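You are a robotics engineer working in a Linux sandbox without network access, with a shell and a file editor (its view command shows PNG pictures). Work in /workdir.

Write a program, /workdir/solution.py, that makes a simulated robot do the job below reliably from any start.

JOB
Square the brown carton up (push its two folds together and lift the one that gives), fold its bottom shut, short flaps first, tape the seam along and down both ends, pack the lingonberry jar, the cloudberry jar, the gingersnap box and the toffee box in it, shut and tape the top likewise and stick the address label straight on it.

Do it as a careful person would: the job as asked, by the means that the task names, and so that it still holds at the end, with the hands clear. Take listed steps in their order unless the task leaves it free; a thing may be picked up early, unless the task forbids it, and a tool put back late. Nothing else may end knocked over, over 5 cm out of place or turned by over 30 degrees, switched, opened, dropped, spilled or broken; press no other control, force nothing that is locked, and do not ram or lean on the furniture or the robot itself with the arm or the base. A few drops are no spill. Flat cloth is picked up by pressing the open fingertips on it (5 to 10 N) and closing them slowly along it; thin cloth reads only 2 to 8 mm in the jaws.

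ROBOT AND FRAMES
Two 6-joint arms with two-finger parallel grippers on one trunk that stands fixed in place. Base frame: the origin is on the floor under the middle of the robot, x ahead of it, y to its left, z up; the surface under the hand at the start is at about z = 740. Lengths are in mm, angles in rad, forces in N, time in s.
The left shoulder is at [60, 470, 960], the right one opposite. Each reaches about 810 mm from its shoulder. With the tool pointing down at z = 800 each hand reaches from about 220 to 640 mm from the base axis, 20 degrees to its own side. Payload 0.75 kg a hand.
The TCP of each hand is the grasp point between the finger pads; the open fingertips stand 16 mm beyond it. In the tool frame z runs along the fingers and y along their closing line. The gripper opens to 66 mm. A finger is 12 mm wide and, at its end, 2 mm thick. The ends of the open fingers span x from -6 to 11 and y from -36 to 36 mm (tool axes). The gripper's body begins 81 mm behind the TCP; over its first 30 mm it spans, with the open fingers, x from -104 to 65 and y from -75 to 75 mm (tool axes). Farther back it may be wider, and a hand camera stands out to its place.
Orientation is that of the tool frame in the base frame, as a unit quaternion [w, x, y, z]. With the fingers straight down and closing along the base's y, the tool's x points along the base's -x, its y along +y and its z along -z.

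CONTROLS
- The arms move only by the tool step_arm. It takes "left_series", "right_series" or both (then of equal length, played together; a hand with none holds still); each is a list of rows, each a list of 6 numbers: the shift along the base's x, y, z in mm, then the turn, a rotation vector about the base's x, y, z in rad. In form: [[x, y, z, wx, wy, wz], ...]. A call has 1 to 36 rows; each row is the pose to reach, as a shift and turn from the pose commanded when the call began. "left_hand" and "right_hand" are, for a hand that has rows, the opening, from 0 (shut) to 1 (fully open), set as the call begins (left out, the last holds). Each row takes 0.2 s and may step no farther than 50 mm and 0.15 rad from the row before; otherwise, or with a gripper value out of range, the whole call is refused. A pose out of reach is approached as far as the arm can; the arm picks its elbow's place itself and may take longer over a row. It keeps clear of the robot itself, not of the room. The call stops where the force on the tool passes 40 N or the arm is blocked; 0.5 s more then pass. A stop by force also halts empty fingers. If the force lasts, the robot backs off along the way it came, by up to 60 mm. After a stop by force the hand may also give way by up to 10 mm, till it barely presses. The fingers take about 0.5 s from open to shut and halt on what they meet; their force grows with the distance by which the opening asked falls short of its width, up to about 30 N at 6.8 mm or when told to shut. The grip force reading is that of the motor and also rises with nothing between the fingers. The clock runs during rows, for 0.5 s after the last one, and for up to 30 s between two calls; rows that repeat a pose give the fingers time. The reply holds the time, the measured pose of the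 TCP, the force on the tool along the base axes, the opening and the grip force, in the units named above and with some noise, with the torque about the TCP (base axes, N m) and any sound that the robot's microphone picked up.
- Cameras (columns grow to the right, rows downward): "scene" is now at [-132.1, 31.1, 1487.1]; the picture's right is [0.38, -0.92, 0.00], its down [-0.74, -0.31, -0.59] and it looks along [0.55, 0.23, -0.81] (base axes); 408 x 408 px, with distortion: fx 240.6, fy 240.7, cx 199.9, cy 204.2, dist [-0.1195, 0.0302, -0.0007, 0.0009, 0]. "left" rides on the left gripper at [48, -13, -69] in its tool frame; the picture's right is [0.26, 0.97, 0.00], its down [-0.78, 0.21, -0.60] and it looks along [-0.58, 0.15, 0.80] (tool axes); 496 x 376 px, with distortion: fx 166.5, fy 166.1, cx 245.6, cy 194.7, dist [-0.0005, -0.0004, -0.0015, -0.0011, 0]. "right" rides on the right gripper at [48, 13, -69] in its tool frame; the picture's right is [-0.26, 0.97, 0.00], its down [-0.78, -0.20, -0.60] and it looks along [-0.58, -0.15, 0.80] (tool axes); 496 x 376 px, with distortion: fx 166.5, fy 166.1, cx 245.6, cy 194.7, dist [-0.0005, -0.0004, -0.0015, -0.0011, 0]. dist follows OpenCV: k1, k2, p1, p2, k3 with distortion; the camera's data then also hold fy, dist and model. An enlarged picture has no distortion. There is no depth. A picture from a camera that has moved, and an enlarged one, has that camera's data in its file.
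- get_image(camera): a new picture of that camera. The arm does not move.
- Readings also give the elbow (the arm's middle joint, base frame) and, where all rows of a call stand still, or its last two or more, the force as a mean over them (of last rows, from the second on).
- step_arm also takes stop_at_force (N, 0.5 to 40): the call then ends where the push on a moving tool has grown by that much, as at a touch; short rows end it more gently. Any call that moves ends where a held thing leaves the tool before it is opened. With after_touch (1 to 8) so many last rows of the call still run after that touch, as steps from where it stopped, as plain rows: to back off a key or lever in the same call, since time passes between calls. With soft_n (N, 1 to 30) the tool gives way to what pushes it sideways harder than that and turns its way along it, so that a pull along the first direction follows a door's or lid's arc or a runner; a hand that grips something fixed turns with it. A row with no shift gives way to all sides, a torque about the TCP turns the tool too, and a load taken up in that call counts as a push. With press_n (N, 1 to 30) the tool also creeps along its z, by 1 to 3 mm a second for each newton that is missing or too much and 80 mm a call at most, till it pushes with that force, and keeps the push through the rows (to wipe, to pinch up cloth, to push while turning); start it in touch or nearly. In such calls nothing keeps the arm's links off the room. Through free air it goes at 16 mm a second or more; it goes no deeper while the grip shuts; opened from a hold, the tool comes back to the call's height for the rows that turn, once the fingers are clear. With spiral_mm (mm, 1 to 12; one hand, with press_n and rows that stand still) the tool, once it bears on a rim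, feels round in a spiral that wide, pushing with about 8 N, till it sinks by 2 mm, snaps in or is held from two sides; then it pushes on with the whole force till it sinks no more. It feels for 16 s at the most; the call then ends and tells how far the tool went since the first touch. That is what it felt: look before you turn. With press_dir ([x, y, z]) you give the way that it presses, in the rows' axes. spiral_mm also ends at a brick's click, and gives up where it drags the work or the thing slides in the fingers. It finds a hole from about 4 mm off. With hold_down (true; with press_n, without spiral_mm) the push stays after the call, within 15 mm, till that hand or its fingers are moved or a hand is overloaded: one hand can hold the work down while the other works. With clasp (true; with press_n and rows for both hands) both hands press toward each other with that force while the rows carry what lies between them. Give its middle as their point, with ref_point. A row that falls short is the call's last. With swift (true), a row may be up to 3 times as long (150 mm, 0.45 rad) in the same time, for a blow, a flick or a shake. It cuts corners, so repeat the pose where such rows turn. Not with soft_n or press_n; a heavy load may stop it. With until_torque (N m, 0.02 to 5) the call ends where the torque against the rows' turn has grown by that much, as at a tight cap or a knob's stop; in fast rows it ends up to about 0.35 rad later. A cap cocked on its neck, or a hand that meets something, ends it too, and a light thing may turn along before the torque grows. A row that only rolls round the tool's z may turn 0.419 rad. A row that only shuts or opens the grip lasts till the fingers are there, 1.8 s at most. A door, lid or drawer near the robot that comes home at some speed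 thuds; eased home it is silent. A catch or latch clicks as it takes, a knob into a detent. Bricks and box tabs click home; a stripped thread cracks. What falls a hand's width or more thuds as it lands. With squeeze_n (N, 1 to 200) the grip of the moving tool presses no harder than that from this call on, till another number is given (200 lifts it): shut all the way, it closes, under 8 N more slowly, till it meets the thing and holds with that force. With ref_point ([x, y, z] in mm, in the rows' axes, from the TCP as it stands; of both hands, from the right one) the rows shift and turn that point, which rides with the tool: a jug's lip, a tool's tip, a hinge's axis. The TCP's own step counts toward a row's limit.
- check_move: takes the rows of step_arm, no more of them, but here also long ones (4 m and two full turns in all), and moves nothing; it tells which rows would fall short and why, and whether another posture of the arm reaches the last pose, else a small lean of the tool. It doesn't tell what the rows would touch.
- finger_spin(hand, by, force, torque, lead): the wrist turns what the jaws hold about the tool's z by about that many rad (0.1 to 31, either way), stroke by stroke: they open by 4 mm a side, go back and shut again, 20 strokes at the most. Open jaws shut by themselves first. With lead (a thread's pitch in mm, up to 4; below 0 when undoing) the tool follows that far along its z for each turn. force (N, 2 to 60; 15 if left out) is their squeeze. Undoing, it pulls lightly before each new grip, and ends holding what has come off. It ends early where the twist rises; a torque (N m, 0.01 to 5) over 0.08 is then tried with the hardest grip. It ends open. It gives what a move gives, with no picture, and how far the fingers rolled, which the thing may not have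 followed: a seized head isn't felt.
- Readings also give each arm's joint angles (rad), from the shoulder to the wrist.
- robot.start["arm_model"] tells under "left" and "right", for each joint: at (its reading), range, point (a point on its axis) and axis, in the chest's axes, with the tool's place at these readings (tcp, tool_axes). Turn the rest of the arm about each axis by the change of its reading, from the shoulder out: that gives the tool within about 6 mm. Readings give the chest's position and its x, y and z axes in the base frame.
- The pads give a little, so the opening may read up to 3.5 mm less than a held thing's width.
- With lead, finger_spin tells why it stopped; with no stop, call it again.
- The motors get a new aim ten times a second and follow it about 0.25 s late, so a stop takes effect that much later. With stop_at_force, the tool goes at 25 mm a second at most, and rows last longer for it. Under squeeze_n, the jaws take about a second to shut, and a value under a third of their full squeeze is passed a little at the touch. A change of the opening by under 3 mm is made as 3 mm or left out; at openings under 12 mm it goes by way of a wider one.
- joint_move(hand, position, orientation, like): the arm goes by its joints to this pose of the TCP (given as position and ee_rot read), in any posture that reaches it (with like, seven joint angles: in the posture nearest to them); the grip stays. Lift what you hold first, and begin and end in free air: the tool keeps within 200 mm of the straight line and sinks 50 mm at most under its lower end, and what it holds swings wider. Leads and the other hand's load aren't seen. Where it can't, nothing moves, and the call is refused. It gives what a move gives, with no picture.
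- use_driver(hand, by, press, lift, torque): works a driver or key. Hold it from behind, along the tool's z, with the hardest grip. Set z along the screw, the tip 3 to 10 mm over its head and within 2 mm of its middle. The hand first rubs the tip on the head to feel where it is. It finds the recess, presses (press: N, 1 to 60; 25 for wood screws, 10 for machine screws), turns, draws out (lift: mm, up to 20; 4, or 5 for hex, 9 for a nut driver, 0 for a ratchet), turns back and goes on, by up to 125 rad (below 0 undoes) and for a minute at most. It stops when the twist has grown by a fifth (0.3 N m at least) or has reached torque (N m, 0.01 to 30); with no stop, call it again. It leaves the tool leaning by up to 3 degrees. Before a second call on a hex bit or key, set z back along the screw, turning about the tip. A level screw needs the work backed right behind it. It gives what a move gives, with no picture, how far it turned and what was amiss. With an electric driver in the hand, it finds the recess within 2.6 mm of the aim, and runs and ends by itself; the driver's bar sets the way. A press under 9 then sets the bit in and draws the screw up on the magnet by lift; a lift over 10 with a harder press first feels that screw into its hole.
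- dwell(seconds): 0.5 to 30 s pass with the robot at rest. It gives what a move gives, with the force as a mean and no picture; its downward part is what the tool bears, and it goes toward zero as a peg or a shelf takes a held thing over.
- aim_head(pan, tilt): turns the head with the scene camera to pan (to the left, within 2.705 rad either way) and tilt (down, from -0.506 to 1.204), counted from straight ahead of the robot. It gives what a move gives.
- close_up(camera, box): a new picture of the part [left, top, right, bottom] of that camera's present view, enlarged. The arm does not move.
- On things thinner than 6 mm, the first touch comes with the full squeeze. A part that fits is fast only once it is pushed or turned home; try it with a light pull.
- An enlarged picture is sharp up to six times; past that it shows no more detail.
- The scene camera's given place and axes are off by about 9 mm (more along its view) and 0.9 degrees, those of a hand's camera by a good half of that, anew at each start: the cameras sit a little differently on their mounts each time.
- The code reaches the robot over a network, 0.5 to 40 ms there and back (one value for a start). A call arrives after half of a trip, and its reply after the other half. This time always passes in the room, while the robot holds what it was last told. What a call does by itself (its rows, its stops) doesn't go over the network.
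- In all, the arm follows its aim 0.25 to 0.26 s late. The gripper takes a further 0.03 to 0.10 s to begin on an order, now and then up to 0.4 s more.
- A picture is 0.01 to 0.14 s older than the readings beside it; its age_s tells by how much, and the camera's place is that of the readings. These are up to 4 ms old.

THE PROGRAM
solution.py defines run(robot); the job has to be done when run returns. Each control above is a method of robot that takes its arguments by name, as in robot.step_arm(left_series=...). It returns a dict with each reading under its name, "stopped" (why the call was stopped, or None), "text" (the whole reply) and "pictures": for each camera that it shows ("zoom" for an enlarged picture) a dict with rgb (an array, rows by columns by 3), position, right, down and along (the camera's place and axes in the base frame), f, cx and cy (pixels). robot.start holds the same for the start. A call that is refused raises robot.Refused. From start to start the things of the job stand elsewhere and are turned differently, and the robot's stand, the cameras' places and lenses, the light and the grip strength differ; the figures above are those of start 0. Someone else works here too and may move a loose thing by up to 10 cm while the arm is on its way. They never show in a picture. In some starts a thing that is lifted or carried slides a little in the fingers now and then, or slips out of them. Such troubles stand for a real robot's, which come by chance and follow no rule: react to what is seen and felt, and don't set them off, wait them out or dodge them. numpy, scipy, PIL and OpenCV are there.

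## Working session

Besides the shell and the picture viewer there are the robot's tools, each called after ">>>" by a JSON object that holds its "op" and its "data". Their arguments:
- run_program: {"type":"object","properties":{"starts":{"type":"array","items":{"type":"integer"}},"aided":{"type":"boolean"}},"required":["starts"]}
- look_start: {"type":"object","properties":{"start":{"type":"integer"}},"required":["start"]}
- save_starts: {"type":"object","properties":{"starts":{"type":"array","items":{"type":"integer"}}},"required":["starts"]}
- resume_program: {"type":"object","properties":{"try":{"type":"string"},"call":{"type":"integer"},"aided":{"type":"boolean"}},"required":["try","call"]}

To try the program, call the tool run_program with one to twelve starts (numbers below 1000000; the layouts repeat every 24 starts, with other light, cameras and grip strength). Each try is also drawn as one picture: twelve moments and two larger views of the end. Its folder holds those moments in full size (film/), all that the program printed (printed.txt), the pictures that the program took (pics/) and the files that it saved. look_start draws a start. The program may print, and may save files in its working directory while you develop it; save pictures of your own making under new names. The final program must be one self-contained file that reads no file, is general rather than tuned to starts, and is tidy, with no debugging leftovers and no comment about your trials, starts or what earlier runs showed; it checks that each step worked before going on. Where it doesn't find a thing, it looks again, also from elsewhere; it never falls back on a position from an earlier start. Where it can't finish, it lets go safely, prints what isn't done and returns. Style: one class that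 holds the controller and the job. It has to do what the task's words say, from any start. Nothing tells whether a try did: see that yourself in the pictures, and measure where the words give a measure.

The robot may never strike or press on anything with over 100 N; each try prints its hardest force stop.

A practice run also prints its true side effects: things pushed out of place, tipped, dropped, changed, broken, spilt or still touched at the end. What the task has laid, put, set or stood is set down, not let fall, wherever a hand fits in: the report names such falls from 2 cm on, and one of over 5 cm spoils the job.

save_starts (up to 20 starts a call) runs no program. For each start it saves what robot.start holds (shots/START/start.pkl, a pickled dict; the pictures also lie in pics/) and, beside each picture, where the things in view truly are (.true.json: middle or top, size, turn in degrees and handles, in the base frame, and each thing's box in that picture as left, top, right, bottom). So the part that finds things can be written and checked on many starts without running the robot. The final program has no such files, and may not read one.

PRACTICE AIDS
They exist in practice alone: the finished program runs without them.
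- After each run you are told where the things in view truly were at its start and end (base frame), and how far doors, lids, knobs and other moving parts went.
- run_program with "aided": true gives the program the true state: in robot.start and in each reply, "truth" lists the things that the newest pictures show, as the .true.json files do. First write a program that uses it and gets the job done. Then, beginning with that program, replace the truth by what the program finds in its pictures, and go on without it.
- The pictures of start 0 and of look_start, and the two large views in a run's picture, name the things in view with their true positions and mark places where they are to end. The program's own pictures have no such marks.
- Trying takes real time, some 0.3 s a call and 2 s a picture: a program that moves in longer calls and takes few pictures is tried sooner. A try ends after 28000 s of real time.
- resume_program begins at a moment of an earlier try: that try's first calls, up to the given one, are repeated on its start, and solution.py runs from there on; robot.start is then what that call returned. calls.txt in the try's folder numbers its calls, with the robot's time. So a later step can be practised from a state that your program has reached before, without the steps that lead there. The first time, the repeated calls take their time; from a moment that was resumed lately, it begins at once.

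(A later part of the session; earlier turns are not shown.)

View /workdir/pics/m.png

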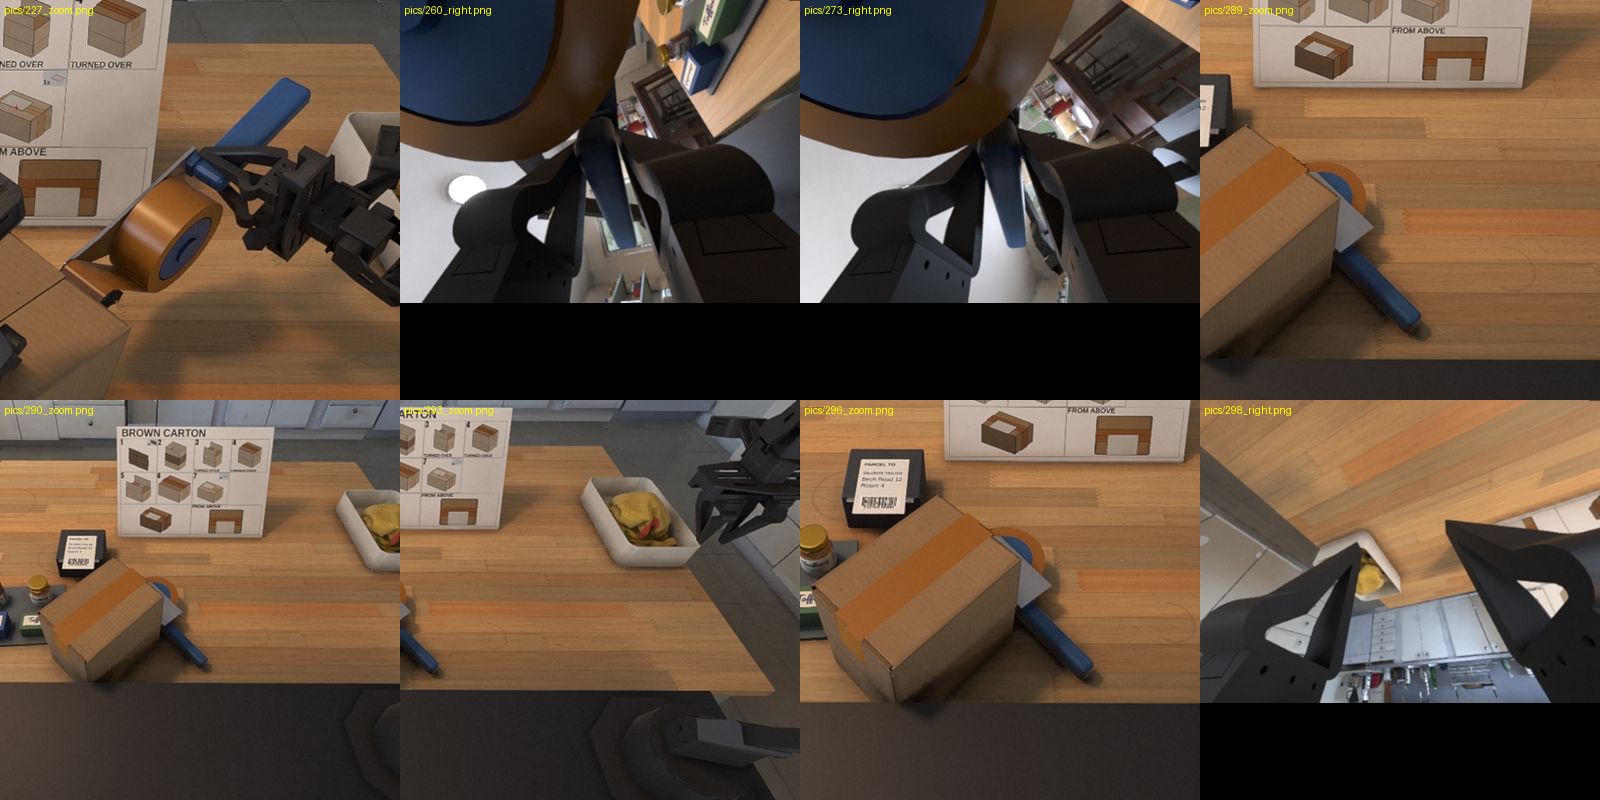

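```bash
cd /workdir/dev; wc -l c*.py dev.py; ls ../runs | tail -20
```

```text
   283 c0_geom.py
   214 c1_motion.py
   150 c2_cal.py
   231 c3_plan.py
   580 c4_shape.py
   665 c5_job.py
   219 c6_see.py
   100 c7_fit.py
   239 c8_look.py
    60 cal.py
     9 cd1.py
    13 cl.py
     7 cp.py
     8 cs.py
   169 dev.py
  2947 total
118_start168
118_start170
118_start171
118_start174
118_start175
118_start178
118_start179
118_start184
118_start185
118_start186
118_start187
118_start189
119_start187
120_start187
121_start170
121_start174
121_start184
121_start187
121_start197
121_start201
```

```bash
cd /workdir/dev; cat c6_see.py
```

```text
# Colours as logarithms beside the table's wood: lightness, red over green and green over blue, and how far they may stray.
HUES = {'card': ((-0.12, -0.01, -0.03), (0.35, 0.06, 0.12)), 'blue': ((-0.35, -0.58, -0.74), (0.5, 0.22, 0.25)),
        'green': ((-0.25, -0.5, -0.12), (0.5, 0.15, 0.2)), 'gold': ((-0.15, 0.03, 0.57), (0.6, 0.1, 0.25), (0.2, -0.17, 0.2), (0.3, 0.08, 0.25)),
        'white': ((0.58, -0.24, -0.32), (0.3, 0.12, 0.18)), 'dark': ((-0.35, -0.28, -0.39), (0.35, 0.1, 0.14)),
        'tape': ((-0.38, 0.18, 0.42), (0.45, 0.1, 0.22))}
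# The height of each thing's frame above the table, and the turns in which it is sought.
THINGS = {'carton': (0, -90, 50), 'gun': (GUN_HEIGHT, 0, 60), 'label': (75, -90, 50), 'leaflet': (0, -90, 40), 'tub': (0, 0, 30),
          **{name: (8 + SIZES[name][2] / 2, 0, 90 * ('box' in name)) for name in ITEMS}, 'board': (4, 0, 90)}
BULK = {'gun': GUN, 'label': [block((-60, -35, -75), (60, 85, 0)), block((-38, -57, -2), (38, 0, 0))],
        'leaflet': placed((np.zeros(3), rx(-15)), [block((-215, 0, 0), (215, 20, 280))]),
        'tub': [block((-135, -85, 0), (135, 85, 85))], 'board': [block((-110, -85, -4), (110, 85, 4))]}


def polyline(*corners, step=12.0):
    """Points along edges, each with the edge's direction."""
    lines = []
    for a, b in zip(np.array(corners, float), np.array(corners[1:], float)):
        count = math.ceil(np.linalg.norm(b - a) / step)
        lines += [np.r_[a + (b - a) * (k + 0.5) / count, unit(b - a)] for k in range(count)]
    return np.array(lines)


def rectangle(x0, y0, x1, y1, z, step=12.0):
    return polyline((x0, y0, z), (x1, y0, z), (x1, y1, z), (x0, y1, z), (x0, y0, z), step=step)


def circle(x, y, z, radius, count=20):
    return np.array([(x + radius * cos(a), y + radius * sin(a), z, -sin(a), cos(a), 0) for a in np.arange(count) * 360 / count])


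def box_edges(box, step):
    middle, axes, (x, y, z) = box
    edges = np.concatenate([rectangle(-x, -y, x, y, -z, step), rectangle(-x, -y, x, y, z, step)]
                           + [polyline((u, v, -z), (u, v, z), step=step) for u in (-x, x) for v in (-y, y)])
    return moved((middle, axes), edges)


def moved(frame, edges):
    return np.hstack([frame[0] + edges[:, :3] @ frame[1].T, edges[:, 3:] @ frame[1].T])


def hidden(eye, points, boxes):
    """Which points lie behind boxes, seen from the eye."""
    behind = np.zeros(len(points), bool)
    for middle, axes, half in boxes:
        start, way = (eye - middle) @ axes, (points - eye) @ axes + 1e-9
        a, b = (-half - start) / way, (half - start) / way
        enter, leave = np.minimum(a, b).max(axis=1), np.minimum(np.maximum(a, b).min(axis=1), 1)
        behind |= (leave - np.maximum(enter, 0)) * np.linalg.norm(way, axis=1) > 1.0
    return behind


def marks_of(name):
    """How a thing looks from above, in its own frame: its edges, and spots by their hue."""
    if 'jar' in name:
        return circle(0, 0, 33, 21.7), {'gold': np.r_[circle(0, 0, 33, 16, 8), circle(0, 0, 33, 6, 3)]}
    if 'box' in name:
        x, y, z = SIZES[name] / 2
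        return (np.r_[rectangle(-x, -y, x, y, z, 9), rectangle(-0.84 * x, -0.72 * y, 0.84 * x, 0.72 * y, z, 16)],
                {'blue' if 'ginger' in name else 'green': rectangle(-0.92 * x, -0.86 * y, 0.92 * x, 0.86 * y, z, 14)})
    if name == 'board':
        return rectangle(-110, -85, 110, 85, 4, 16), {'dark': rectangle(-103, -78, 103, 78, 4, 30)}
    if name == 'label':
        return (np.r_[rectangle(-38, -57, 38, 57, 0), polyline((-60, -30, 0), (-60, 85, 0), (60, 85, 0), (60, -30, 0), step=18)],
                {'white': rectangle(-34, -53, 34, 53, 0, 30), 'dark': polyline((-50, -25, 0), (-50, 72, 0), (50, 72, 0), (50, -25, 0), step=25)})
    if name == 'gun':
        return (np.r_[circle(40, 8.5, 25, 54), circle(40, 8.5, 26, 35), polyline((-150, -29, 15), (-20, -29, 15)), polyline((-150, -7, 15), (-20, -7, 15))],
                {'tape': circle(40, 8.5, 25, 45, 10), 'blue': np.r_[circle(40, 8.5, 26, 24, 6), polyline((-150, -18, 18), (-20, -18, 18), step=15)]})
    if name == 'leaflet':
        back = rx(75)
        return (moved((np.zeros(3), back), polyline((-210, 120, 0), (-210, 0, 0), (210, 0, 0), (210, 120, 0), step=20)),
                {'white': moved((np.zeros(3), back), polyline((-190, 110, 0), (-190, 22, 0), (190, 22, 0), (190, 110, 0), step=30))})
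    if name == 'tub':
        return rectangle(-130, -80, 130, 80, 66, 20), {'white': polyline((120, 80, 40), (-130, 80, 40), (-130, -70, 40), step=25)}
    slots = [polyline((x, s * 55, 12), (x, s * 120, 12), step=9) for x in (37.5, 42.5) for s in (1, -1)]
    return (np.concatenate([polyline((40, 119, 12), (-98, 119, 7), (-98, -119, 7), (40, -119, 12), (238, -119, 12), (238, 119, 12), (40, 119, 12), step=16), *slots]),
            {'card': np.r_[rectangle(-85, -105, 225, 105, 10, 60), rectangle(-30, -25, 170, 25, 10, 70)]})


class Sight:
    MAP_ORIGIN, MAP_STEP, MAP_SIZE = vec(900, 720, TABLE), 1.5, (510, 1120)

    # ----------------------------------------------------------------- sight

    def prepared(self, view, camera='scene'):
        """A view without distortion, with its colours beside the wood's and with the directions of its edges."""
        rgb = view['rgb']
        if 'dist' in view:
            matrix = np.array([[view['f'], 0, view['cx']], [0, view['fy'], view['cy']], [0, 0, 1]])
            rgb = cv2.undistort(rgb, matrix, np.array(view['dist'], float))
        colours = ((np.log(rgb + np.float32(10)) - self.wood[camera]) @ np.array([[1 / 3, 1, 0], [1 / 3, -1, 1], [1 / 3, 0, -1]])).astype(np.float32)
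        smooth = cv2.GaussianBlur(colours, (0, 0), 0.9)
        gx, gy = (cv2.Sobel(smooth, -1, *order) * np.float32((1, 1.6, 1)) / 8 for order in ((1, 0), (0, 1)))
        xx, yy, xy = (gx * gx).sum(axis=2), (gy * gy).sum(axis=2), (gx * gy).sum(axis=2)
        edges = np.dstack([yy - xx, -2 * xy]) / (cv2.GaussianBlur(xx + yy, (0, 0), 2) + 0.02**2)[..., None]
        return {**{k: v for k, v in view.items() if k != 'dist'}, 'rgb': rgb, 'colours': smooth, 'edges': edges / 2, 'layers': {}}

    @staticmethod
    def layer(view, name, blur):
        """The view's edges, or its likeness to a hue, blurred by so many pixels."""
        blur = 1.4 ** round(math.log(max(blur, 0.5), 1.4))
        if (name, blur) not in view['layers']:
            if name == 'edges':
                plain = view['edges'] * math.hypot(1, blur / 1.3)
            else:
                plain = np.max([np.exp(-0.5 * (((view['colours'] - middle) / spread)**2).sum(axis=2))
                                for middle, spread in np.reshape(np.float32(HUES[name]), (-1, 2, 3))], axis=0)
            view['layers'][name, blur] = cv2.GaussianBlur(plain, (0, 0), blur)
        return view['layers'][name, blur]

    def likeness(self, view, marks, origins, axes, coarse=0.0):
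        """How well marks that are placed at each of the frames fit the view: about 1 at best, and 0 by chance."""
        camera = np.array([view['f'] * view['right'] + view['cx'] * view['along'],
                           view.get('fy', view['f']) * view['down'] + view['cy'] * view['along'], view['along']])
        turned, shift = (camera @ axes).astype(np.float32), ((origins - view['position']) @ camera.T).astype(np.float32)[..., None]
        blur = 0.45 * coarse * view['f'] / np.median(shift[:, 2])

        def read(name, points, blur):
            u, v, w = np.moveaxis(turned @ points[:, :3].T.astype(np.float32) + shift, 1, 0)
            w = np.maximum(w, 1)
            u, v = u / w, v / w
            return u, v, cv2.remap(self.layer(view, name, blur), u, v, cv2.INTER_LINEAR)

        edges, spots = marks
        u, v, seen = read('edges', edges, blur)
        du, dv, dw = np.moveaxis(turned @ edges[:, 3:].T.astype(np.float32), 1, 0)
        du, dv = du - u * dw, dv - v * dw
        score = np.clip((seen[..., 0] * (du * du - dv * dv) + seen[..., 1] * 2 * du * dv) / (du * du + dv * dv + 1e-6), -0.2, 1).mean(axis=1)
        if not spots:
            return score
        return 0.5 * score + 0.5 * np.mean([read(hue, points, blur / 3)[2].mean(axis=1) for hue, points in spots.items()], axis=0)

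    def align(self, sights, frame, reach, swing):
        """Shift a frame in its plane by up to `reach` and turn it by up to `swing` degrees, till the marks of each
        (view, marks) fit best: the score and the frame."""
        radius = max(np.linalg.norm(marks[0][:, :2], axis=1).max() for _, marks in sights)
        step = min(np.clip(radius / 9, 6, 16), max(np.max(reach) / 8, 3))
        steps = vec(step, step, math.degrees(step / radius) * (swing > 0))
        limits = np.r_[np.broadcast_to(reach, 2), swing]
        moves = np.stack(np.meshgrid(*[np.linspace(-m, m, 1 + 2 * math.ceil(m / max(s, 1e-6))) for m, s in zip(limits, steps)]), -1).reshape(-1, 3)
        around = np.array(list(itertools.product((-1, 0, 1), repeat=3)))
        for keep in (150, 60, 25, 10, 4, 2, 1):
            scores = np.concatenate([np.mean([self.likeness(view, marks, frame[0] + part[:, :2] @ frame[1][:, :2].T, frame[1] @ rz(part[:, 2]), steps[0])
                                              for view, marks in sights], axis=0) for part in np.array_split(moves, 1 + len(moves) // 4000)])
            best = np.argsort(-scores)[:keep]
            score, move = scores[best[0]], moves[best[0]]
            steps = steps / 2
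            moves = np.unique((moves[best, None] + around * steps).reshape(-1, 3).round(3), axis=0)
        return float(score), within(frame, (vec(*move[:2], 0), rz(move[2])))

    def map_grid(self):
        v, u = np.mgrid[:self.MAP_SIZE[0], :self.MAP_SIZE[1]]
        return self.MAP_ORIGIN - self.MAP_STEP * np.dstack([v, u, 0 * u])

    @staticmethod
    def mosaic(views, grid):
        rgb = np.zeros(grid.shape, np.uint8)
        for view in views:
            part = resample(view, grid)
            seen = cv2.erode(part.max(axis=2), np.ones((5, 5), np.uint8)) > 0
            rgb[seen] = part[seen]
        return rgb

    def chart(self, views):
        """Pictures that were taken from one place, put together as the view of a camera that looks straight down."""
        eye = views[0]['position']
        row, column, height = (self.MAP_ORIGIN - eye) / self.MAP_STEP
        return {'rgb': self.mosaic(views, self.map_grid()), 'position': eye, 'right': vec(0, -1, 0), 'down': vec(-1, 0, 0),
                'along': -UP, 'f': -height, 'cx': column, 'cy': row}

    def wood_colour(self, pictures):
        return np.median(np.log(np.concatenate([rgb[(self.grain(rgb)[1] > 0) & (rgb[..., 0] < 249)] for rgb in pictures]) + np.float32(10)), axis=0)

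    def zoom(self, point, width):
        """An enlarged picture from the head, of so many mm round a point."""
        view = self.corrected('scene', self.overview)
        half = min(200, width / 2 * view['f'] / np.linalg.norm(point - view['position']))
        u, v = np.clip(project(view, point)[0], half + 1, view['rgb'].shape[0] - 1 - half)
        return self.enlarged('scene', (u - half, v - half, u + half, v + half))

    def table_pictures(self):
        return [self.zoom(vec(440, y, TABLE), width) for y, width in ((-100, 1500), (-450, 560), (370, 540), (-40, 500))]

    def locate(self, view, name):
        """The score and frame of a thing, wherever it is on the table; a jar isn't sought where the other one stands."""
        height, yaw, swing = THINGS[name]
        if name == ITEMS[3] and ITEMS[2] in self.things:
            u, v = project(view, self.things[ITEMS[2]][0] + 33 * UP)[0].astype(int)
            view = {**view, 'colours': cv2.circle(view['colours'].copy(), (u, v), 25, (0, 0, 0), -1), 'layers': {}}
        middle, reach = vec(500, -130), (730, 300) if yaw else (300, 730)
        if name in ITEMS[2:] + ('board',) and self.things.keys() & ITEMS:
            middle, reach = np.mean([self.things[n][0][:2] for n in self.things.keys() & ITEMS], axis=0), 30 if name == 'board' else 230
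        return self.align([(view, marks_of(name))], (vec(*middle, TABLE + height), rz(yaw)), reach, swing)

    def find_table_edge(self, view):
        """Nothing may be set down nearer than where the wood begins, if that is in sight."""
        wooden = (np.abs(view['colours'][:, 200:800, 1:]) < (0.1, 0.15)).all(axis=2).mean(axis=1) > 0.3
        edge = self.MAP_ORIGIN[0] - self.MAP_STEP * np.flatnonzero(np.convolve(wooden, np.ones(21), 'same') > 10.5)[-1]
        self.world['gap'] = [block((0, -900, 0), (edge, 900, TABLE + 2))] if edge > 235 else []

    def set_thing(self, name, frame):
        self.things[name] = frame
        if name == 'carton':
            self.set_carton(lying_carton(*frame[0][:2], yaw_of(frame), 2.0))
        else:
            self.world[name] = item_boxes(name, frame) if name in ITEMS else placed(frame, BULK[name])

    def survey(self, pictures):
        """Find everything on the table."""
        view = self.chart([self.corrected('scene', p) for p in pictures])
        self.wood.setdefault('scene', self.wood_colour([view['rgb'][150:430, 150:900]]))
        view = self.prepared(view)
        self.find_table_edge(view)
        for name in THINGS:
            score, frame = self.locate(view, name)
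            self.note(name, score, frame)
            if score > (0.2 if name == 'board' else 0.4):
                self.set_thing(name, frame)
```

```bash
cd /workdir/dev; cat c2_cal.py; cat c8_look.py
```

```text
class Calib:
    # ----------------------------------------------------------- calibration

    @staticmethod
    def grain(image):
        """The wood's pattern without the shading, and where there is wood."""
        f = image.astype(np.float32) + 4
        wood = ((f[..., 0] > 1.08 * f[..., 1]) | (f[..., 0] > 248)) & (f[..., 1] > 1.05 * f[..., 2]) & (f[..., 0] > 35)
        wood = cv2.erode(wood.astype(np.uint8), np.ones((5, 5), np.uint8)).astype(np.float32)
        level = np.log(f[..., 1] + f[..., 2]) * wood
        fine, coarse = (cv2.GaussianBlur(level, (0, 0), s) / (cv2.GaussianBlur(wood, (0, 0), s) + 1e-4) for s in (1, 6))
        return np.clip(fine - coarse, -0.1, 0.1) * wood, wood

    def ground(self, eye):
        """The map's grid, lifted onto the flat carton, and where it is open to the eye."""
        grid = self.map_grid()
        x, y, _ = np.moveaxis((grid - self.carton['floor'][0]) @ self.carton['floor'][1], 2, 0)
        outside = np.maximum(np.abs(x - 70) - 170, np.abs(y) - 121)
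        grid[..., 2] += np.where(outside < 0, np.interp(x, (-100, 40), (7, 12.5)), 0)
        covered = hidden(eye, grid[::4, ::4].reshape(-1, 3), self.obstacles('carton')).reshape(grid[::4, ::4].shape[:2])
        return grid, (np.abs(outside) > 8) & ~np.kron(covered, np.ones((4, 4), bool))[:grid.shape[0], :grid.shape[1]]

    def match_grain(self, ground, view, search):
        """Places of the map that the hand's picture shows, and the places where the head saw the same."""
        grid, usable, reference = ground
        pattern, wood = self.grain(resample(view, grid))
        half, pairs = 14, []
        edge = half + search
        for v, u in itertools.product(*[range(edge, size - edge, 12) for size in self.MAP_SIZE]):
            patch = np.s_[v - half:v + half + 1, u - half:u + half + 1]
            away = grid[v, u] - view['position']
            if math.hypot(away[0], away[1]) > -1.8 * away[2] or wood[patch].mean() < 0.95 or not usable[patch].all():
                continue
            score = cv2.matchTemplate(reference[v - edge:v + edge + 1, u - edge:u + edge + 1], pattern[patch], cv2.TM_CCOEFF_NORMED)
            _, best, _, (i, j) = cv2.minMaxLoc(score)
            if best < 0.55 or not (0 < i < 2 * search and 0 < j < 2 * search):
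                continue
            bend_u, bend_v = 2 * best - score[j, i - 1] - score[j, i + 1], 2 * best - score[j - 1, i] - score[j + 1, i]
            if min(bend_u, bend_v) > 0.01:
                pairs.append((u, v, u + i - search + (score[j, i + 1] - score[j, i - 1]) / (2 * bend_u),
                              v + j - search + (score[j + 1, i] - score[j - 1, i]) / (2 * bend_v)))
        return np.array(pairs, np.float32).reshape(-1, 2, 2)

    def register(self, ground, view, search):
        """Tie a hand's picture to the table's map: pixels and map points, or None."""
        x = np.zeros(6)
        for reach in (search, 8, 4):
            current = displaced(view, view['position'] + x[:3], turn(x[3:]))
            pairs = self.match_grain(ground, current, reach)
            if len(pairs) < 12:
                return None
            shown, points = np.moveaxis(cv2.remap(ground[0].astype(np.float32), pairs, None, cv2.INTER_LINEAR), 1, 0)
            pixels, good = project(current, shown), np.ones(len(pairs), bool)
            if reach == search:
                good = cv2.estimateAffine2D(pairs[:, 0].copy(), pairs[:, 1].copy(), ransacReprojThreshold=3)[1][:, 0] > 0

            def misses(x, keep):
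                return project(displaced(view, view['position'] + x[:3], turn(x[3:])), points[keep]) - pixels[keep]

            x = least_squares(lambda x: np.r_[misses(x, good).ravel(), x[:3] / 30, x[3:] / 0.1], x, loss='cauchy',
                              f_scale=0.6, x_scale=[1, 1, 1, 0.004, 0.004, 0.004]).x
        good = np.linalg.norm(misses(x, slice(None)), axis=1) < 1.0
        if good.sum() < max(14, 0.5 * len(good)):
            return None
        keep = np.flatnonzero(good)[np.linspace(0, good.sum() - 1, min(30, good.sum())).astype(int)]
        return pixels[keep], points[keep]

    @staticmethod
    def find_fingertips(hand, pictures):
        """The pixels of the two open fingers' ends. The fingers are what stays dark in all of a hand's pictures."""
        light = np.sort([np.log(p['rgb'].sum(axis=2) + np.float32(30)) for p in pictures], axis=0)[-2].astype(np.float32)
        light = cv2.resize(light[:, ::-SIDE[hand]][100:250, 120:350], None, fx=3, fy=3, interpolation=cv2.INTER_CUBIC)
        light = np.minimum(light, np.percentile(light, 12) + 0.9)
        light = light - cv2.GaussianBlur(light, (0, 0), 7)
        ends = []
        for first, wedge in ((0, ((-78, -2), (0, -8), (0, 8), (-67, 130))), (345, ((108, 60), (3.4, -6.1), (-3.4, 6.1), (8, 104)))):
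            shape = cv2.fillPoly(np.ones((1080, 1080), np.float32), [((np.array(wedge) + 20) * 27).astype(np.int32)], 0)
            shape = cv2.resize(shape, (120, 120), interpolation=cv2.INTER_AREA)
            shape = cv2.GaussianBlur(shape, (0, 0), 1.5) - cv2.GaussianBlur(shape, (0, 0), 7)
            i, j = cv2.minMaxLoc(cv2.matchTemplate(light[:, first:first + 345], shape, cv2.TM_CCOEFF_NORMED))[3]
            u = 119.5 + (first + i + 60) / 3
            ends.append((u if hand == 'left' else pictures[0]['rgb'].shape[1] - 1 - u, 99.5 + (j + 60) / 3))
        return np.array(ends[::-SIDE[hand]])

    def adjust(self, ties, tips):
        """Fit the joints' and the cameras' errors to the ties between the hands' pictures and the head's, and to the fingertips."""
        spread = np.r_[7, 7, 14, [0.011] * 3, *[np.r_[0.015, 0.005, 0.005, [0.045] * 3, 4.5, 4.5, 5.5, [0.007] * 3]] * 2]

        def misses(x):
            scene, views = self.corrected('scene', self.overview, mount=x[:6]), {}
            out = [x / spread]
            for hand, picture, q, pixels, scene_pixels, levels in ties:
                own = x[6:18] if hand == 'left' else x[18:]
                views[hand] = self.corrected(hand, picture, q, own[:6], own[6:]), forward(hand, q + own[:6])
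                out.append((project(views[hand][0], on_level(scene, scene_pixels, levels)) - pixels).ravel() / 2)
            for hand in tips.keys() & views.keys():
                view, (position, axes) = views[hand]
                out.append((project(view, position + np.array([(4.7, y, 16.5) for y in (-33.5, 33.5)]) @ axes.T) - tips[hand]).ravel())
            return np.concatenate(out)

        first = np.r_[self.mount_error['scene'], *[np.r_[self.joint_error[h], self.mount_error[h]] for h in HANDS]]
        fit = least_squares(misses, first, loss='soft_l1', x_scale=spread)
        self.mount_error['scene'] = fit.x[:6]
        for hand, own in zip(HANDS, (fit.x[6:18], fit.x[18:])):
            self.aim[hand] = self.aim[hand] + own[:6] - self.joint_error[hand]
            self.joint_error[hand], self.mount_error[hand] = own[:6], own[6:]

    def calibrate(self, pictures):
        """The hands' cameras look, from several postures, at the wood that the head's pictures show."""
        grid, usable = self.ground(self.overview['position'])
        ground = grid, usable, self.grain(self.mosaic(pictures[1:], grid))[0]
        ties, taken = [], {h: [] for h in HANDS}
        postures = ((420, 440, 960, 0, 85, 0), (430, 330, 940, 50, 60, 10), (400, 400, 930, 30, 70, 95),
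                    (330, 190, 940, 85, 65, 60), (400, 170, 930, 65, 50, -20), (470, 300, 920, 20, 55, -85),
                    (500, 450, 900, -20, 65, -60), (380, 330, 910, 80, 95, 0), (420, 260, 930, 95, 35, 100))
        for x, y, z, heading, dip, roll in postures:
            goals = {h: self.posture(h, (vec(x, -s * y, z), tool(s * heading, dip, -s * roll))) for h, s in SIDE.items()}
            goals = {h: q for h, q in goals.items() if self.clearance(h, [q], self.obstacles())[0] > 30}
            self.travel(goals)
            for hand in goals:
                taken[hand].append(self.picture(hand))
                guess = self.corrected(hand, taken[hand][-1])
                below = np.r_[guess['position'][:2], TABLE]
                guess['position'] += on_level(self.overview, project(self.corrected('scene', self.overview), below), TABLE)[0] - below
                found = self.register(ground, guess, 20 if any(t[0] == hand for t in ties) else 40)
                if found is not None:
                    ties.append((hand, taken[hand][-1], self.read_joints(hand), found[0], project(self.overview, found[1]), found[1][:, 2]))
            if ties:
                self.adjust(ties, {})
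        if min(sum(t[0] == h for t in ties) for h in HANDS) < 3:
            raise Failed('the hands could not be calibrated on the table')
        self.adjust(ties, {h: self.find_fingertips(h, taken[h]) for h in HANDS})
        self.wood.update({h: self.wood_colour([p['rgb'] for p in taken[h]]) for h in HANDS})

    def get_ready(self):
        self.park(*HANDS)
        self.call('aim_head', pan=0.0, tilt=0.85)
        self.overview = self.picture('scene')
        pictures = self.table_pictures()
        self.survey(pictures)
        if 'carton' not in self.things:
            self.see('carton')
        self.calibrate(pictures)
        self.park(*HANDS)
        self.things.clear()
        self.survey(self.table_pictures())
        for name in ('carton', 'gun', 'label', *ITEMS):
            if name not in self.things:
                self.see(name)

def sample(view, image, points):
    """What an image that belongs to a view holds at these points."""
    return cv2.remap(image, project(view, points[:, :3])[None].astype(np.float32), None, cv2.INTER_LINEAR)[0]


def leaning(carton):
    """What may have become of a carton that was to be squared up."""
    return [changed(carton, lean=lean) for lean in (2, 20, 35, 50, 65, 88)]


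def open_flaps(carton, flaps):
    """Of these upper flaps, the ones whose angles can be seen."""
    if carton['top'] is None or min(carton['upper']) > 75:
        return ()
    return [k for k in flaps if k in LONG or carton['upper'][0] <= 30]


class Checks:
    PINCH = GUN_PINCH[0], rx(90)        # the gun can slide and swivel in this plane between the jaws
    GUN_EDGES = np.concatenate([circle(40, 8.5, 24.5, 55, 60), circle(40, 8.5, 26, 37.5, 60), polyline((-153, -26, 15), (-153, -10, 15), step=2),
                                *[polyline((-45, y, 13), (-149, y, 13), step=9) for y in (-29, -7)]])

    # ------------------------------------------------------ looking and checking

    def look(self, point, width):
        return self.prepared(self.corrected('scene', self.zoom(point, width)))

    def look_by(self, hand):
        return self.prepared(self.corrected(hand, self.picture(hand)), hand if hand in self.wood else 'scene')

    def views_from_above(self, point):
        """Pictures from the hands: over a point, and then over the rest of the table."""
        spots = sorted(itertools.product((430,), range(-600, 601, 240)), key=lambda s: abs(s[1] - point[1]))
        for x, y in [(np.clip(point[0], 300, 560), point[1]), *spots]:
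            hand = 'left' if y > 0 else 'right'
            with contextlib.suppress(Failed):
                pose = vec(x, y, TABLE + 260), tool(bearing(vec(x, y, 0) - shoulder_of(hand)), 80)
                self.begin({hand: self.posture(hand, pose)}, 66)
                yield self.look_by(hand)

    def set_carton(self, carton):
        self.carton = carton
        self.world['carton'] = carton_boxes(carton)

    def set_grasp(self, grasp):
        self.grasp = grasp
        self.held['right'] = [] if grasp is None else placed(grasp, GUN)

    def see_carton(self, *others, flaps=()):
        """Find the carton, which is about as it is thought to be but for the flaps named, or else as in one of the other guesses."""
        guesses, screens, best = [self.carton, *others], self.screens(), (0.35, None)
        for width, reach, swing in ((450, 40, 12), (800, 170, 40), (1300, 400, 90)):
            view, found = self.look(guesses[0]['frame'][0], width), []
            for guess in guesses:
                found.append(self.fit_carton(view, guess, reach, swing, open_flaps(guess, flaps), screens))
                if found[-1][0] > 0.5:
                    break
            score, carton = max(found, key=lambda f: f[0])
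            moved_by = np.linalg.norm(carton['frame'][0] - guesses[0]['frame'][0])
            if width > 450 or moved_by > 70:
                score, carton = self.fit_carton(self.look(carton['frame'][0], 450), carton, 15, 5, open_flaps(carton, flaps), screens)
            self.note_carton(width, score, carton, found)
            if gaps(carton['frame'][0][None, None], self.obstacles('carton', 'board', 'gun', *ITEMS))[0] > 45:
                best = max(best, (score - 0.06 * (moved_by > 200), carton), key=lambda f: f[0])
            if best[0] > (0.45 if moved_by < 15 else 0.48):
                break
        if best[1] is None:
            raise Failed('the carton is not to be seen')
        self.set_carton(changed(best[1], lean=max(best[1]['lean'], 1.5)))

    def carton_fit(self, view, carton, reach, swing):
        """The score and floor frame of the carton, as far as the arms let it be seen; None if they hide it."""
        edges = carton_edges(carton)
        edges = edges[~hidden(view['position'], edges[:, :3], self.screens() + sheets(carton))]
        if len(edges) < 50:
            return None
        return self.align([(view, (moved(relative(carton['floor'], (np.zeros(3), np.eye(3))), edges), {}))], carton['floor'], reach, swing)

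    def confirm_carton(self):
        """With the hands near the carton, check that it still is where it was seen."""
        view = self.look(self.carton['frame'][0], 520)
        found = self.carton_fit(view, self.carton, 6, 2)
        self.note_confirm(view, found)
        if found and found[0] < 0.3 and self.carton_fit(view, self.carton, 110, 25)[0] > found[0] + 0.1:
            raise Failed('the carton has been moved')

    def has_opened(self):
        view = self.look(self.carton['frame'][0], 450)
        scores = [(self.carton_fit(view, changed(self.carton, lean=lean), (50, 15), 10) or (0,))[0] for lean in (30, 35, 40)]
        self.note_opened(view, scores)
        return max(scores) > 0.41

    def seek(self, view, name, frame, reach):
        """The score and frame of a thing near a frame; a jar isn't sought where the other one stands."""
        twin = self.things.get(ITEMS[5 - ITEMS.index(name)]) if 'jar' in name else None
        if twin:
            lid = project(view, moved(twin, circle(0, 0, 33, 25))[:, :3]).clip(-2000, 2000).astype(np.int32)
            view = {**view, 'layers': {}, **{k: cv2.fillConvexPoly(view[k].copy(), lid, (0, 0, 0)) for k in ('colours', 'edges')}}
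        return self.align([(view, marks_of(name))], frame, reach, 0 if 'jar' in name else min(90, 6 + reach / 3))

    def see(self, name):
        """Look for a thing where it was, then farther round, and then with the hands."""
        def views():
            for width, reach in ((260, 15), (600, 150), (1400, 600)):
                yield self.look(old[0], width + 2 * size), reach
            for view in self.views_from_above(old[0]):
                yield view, 220
            self.park(*HANDS)

        old = self.things.get(name) or (vec(450, 0, TABLE + THINGS[name][0]), rz(THINGS[name][1]))
        size = np.abs(marks_of(name)[0][:, :2]).max()
        for view, reach in views():
            middle = old[0] if reach != 220 else on_level(view, (view['cx'], view['cy']), old[0][2])[0]
            score, frame = self.seek(view, name, (middle, old[1]), reach)
            if name in ITEMS:
                level = TABLE + 8 * (gaps(vec(*frame[0][:2], TABLE + 4)[None, None], self.world['board'])[0] < 0)
                frame = on_level(view, project(view, frame[0]), level + SIZES[name][2] / 2)[0], frame[1]
            if reach > 15:
                score, frame = self.seek(view if reach == 220 else self.look(frame[0], 260 + 2 * size), name, frame, 12)
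            self.note_thing(name, 'see%d' % reach, view, score, frame)
            if score > (0.38 if reach == 15 and np.linalg.norm(frame[0] - old[0]) < 8 else 0.45):
                return self.set_thing(name, frame)
        raise Failed(f'the {name} is not to be seen')

    def confirm(self, name, hand=None, shift=0.0):
        """With a hand near a thing, check that it still is where it was seen; gives the small shift that is left."""
        old, score = self.things[name], 0.0
        if hand:
            view = self.look_by(hand)
            score, frame = self.seek(view, name, old, 10)
            self.note_thing(name, 'confirm', view, score, frame)
            if score > 0.4:
                return frame[0] - old[0]
        view = self.look(old[0], 400)
        there, elsewhere = (self.seek(view, name, old, reach)[0] for reach in (10, 120))
        if max(score, there) < 0.28 or elsewhere > max(0.4, there + 0.1):
            raise Failed(f'the {name} is no longer where it was seen')
        return shift

    def see_grasp(self, from_head=False):
        """See how the tape gun lies in the hand."""
        if self.width('right') < HANDLE - 8:
            raise Failed('the tape gun has slipped out')
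        gun, back = within(self.pose('right'), self.grasp), relative(self.PINCH, (np.zeros(3), np.eye(3)))
        view, edges = self.look_by('right'), moved(back, self.GUN_EDGES)
        points = moved(gun, self.GUN_EDGES)[:, :3]
        shown = (project(view, points).min(axis=1) > 5) & ((points - view['position']) @ view['along'] > 10)
        sights = [(view, (edges[shown], {}))] + ([(self.look(gun[0], 400), (edges, {}))] if from_head else [])
        for swing in (20, 50):
            score, frame = self.align(sights, within(gun, self.PINCH), (16, 10), swing)
            self.note_grasp(score, relative(self.pose('right'), within(frame, back)), view)
            if score > 0.38:
                return self.set_grasp(relative(self.pose('right'), within(frame, back)))
        return None

    def shows_tape(self, view, strip):
        """Whether the points of a strip, in the carton's floor frame, are yellower than the card on its two sides."""
        def hue(y):
            return sample(view, view['colours'], self.carton['floor'][0] + (np.array(strip) + vec(0, y, 0)) @ self.carton['floor'][1].T)[:, 2]

        gains = np.max([hue(-6), hue(6)], axis=0) - np.median([hue(-52), hue(52)])
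        self.note_tape(view, gains)
        return gains.min() > 0.17

    def is_taped(self):
        """Whether the tape lies along the seam and down both ends; the head can't see the right one."""
        top, floor = self.carton['top'], self.carton['floor']
        view = self.look(self.carton['frame'][0], 380)
        if not self.shows_tape(view, [(x, 0, top) for x in range(-90, 91, 20)]):
            return False
        self.set_carton(self.with_flaps(90, LONG + SHORT))
        left, right = ([(x, 0, top - z) for z in (12, 21, 30)] for x in (-END, END))
        if not self.shows_tape(view, left):
            return False
        ways = ((a, {'right': [within(floor, (vec(END + 130 * cos(a), 130 * sin(a), top + z), tool(a + 180, 62))) for z in (110, 100)]})
                for a in (-40, -25, -55, -10))
        self.begin(self.pick('look at the tape', ways, 66, carton_boxes(self.carton))[2], 66)
        view = self.look_by('right')
        self.park('right')
        return self.shows_tape(view, right) or self.tries['tape', top] > 1

    def is_packed(self, name, view):
        """Whether an item that was let go in the carton shows there, or else nowhere outside it."""
        score = self.seek(view, name, self.things[name], 30)[0]
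        self.note_packed(name, score)
        if score < 0.35:
            with contextlib.suppress(Failed):
                self.see(name)
        return (np.abs(relative(self.carton['floor'], self.things[name])[0][:2]) < (100, 70)).all()

    def feeder_is_bare(self):
        label = self.things['label']
        view = self.look(label[0], 300)
        white = sample(view, self.layer(view, 'white', 2), moved(label, rectangle(-34, -25, 34, 53, 0))).mean()
        self.note_feeder(view, white)
        return white < 0.45

    def see_label_slip(self, key):
        """How far the label's pinched end has shifted and turned in the left hand's fingers."""
        def edges(values):
            return moved(within(frame, (values[:3], rz(values[3]) @ rx(values[4]))), hanging_label(20 + values[5], 21 + values[6]))

        end = carrier(self.pose('left'), self.label_grasp(*key))
        view, values = self.look(end[0] + 40 * end[1][:, 0], 400), np.zeros(7)
        (_, frame), roll = max(((self.align([(view, (moved((np.zeros(3), rx(a)), hanging_label(20, 21)), {}))], end, 7, 22), a)
                                for a in (0, -6, 6, 12)), key=lambda found: found[0][0])
        values[4] = roll
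        for size in (1.0, 0.6):
            score, more = self.polish([(view, slice(None))], lambda v: edges(values + v), size * vec(3, 3, 1.5, 3, 4, 4, 5), 0.3)
            values = values + more
        slip = relative(end, within(frame, (values[:3], rz(values[3]))))
        self.note_slip(view, score, slip, values)
        return (slip[0][1], yaw_of(slip)) if score > 0.6 else (0.0, 0.0)

    def find_label(self):
        view = self.look(self.carton['frame'][0], 380)
        marks = rectangle(-57, -38, 57, 38, 0, 8), {'white': rectangle(-53, -34, 53, 34, 0, 20)}
        score, frame = self.align([(view, marks)], within(self.carton['floor'], (vec(0, LABEL_PLACE, UPRIGHT), np.eye(3))), 45, 30)
        self.note_label(view, score, frame)
        return score > 0.45

    def take_stock(self):
        """After a mishap: see where everything is now, and plan anew round what has moved."""
        before = {**self.things, 'carton': self.carton['floor']}
        top, others, flaps = self.carton['top'], self.aimed_at, ()
        if top is None and not self.taped:
            others = others + leaning(self.carton)
        elif top is not None and top not in self.taped:
            others, flaps = others + [self.with_flaps(0, LONG), self.with_flaps(48, LONG), self.with_flaps(90, LONG + SHORT)], LONG + SHORT
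        self.see_carton(*others, flaps=flaps)
        for name in ('gun', 'label', *self.unpacked()):
            with contextlib.suppress(Failed):
                self.see(name)
        if self.tries['tape', top] and top not in self.taped and self.carton['top'] == top and self.is_taped():
            self.taped.add(top)
        for name, frame in {**self.things, 'carton': self.carton['floor']}.items():
            if np.linalg.norm(frame[0] - before[name][0]) > 15:
                self.places = {k: v for k, v in self.places.items() if k == 'gun' or (k != 'flat' and name == 'carton')}
```

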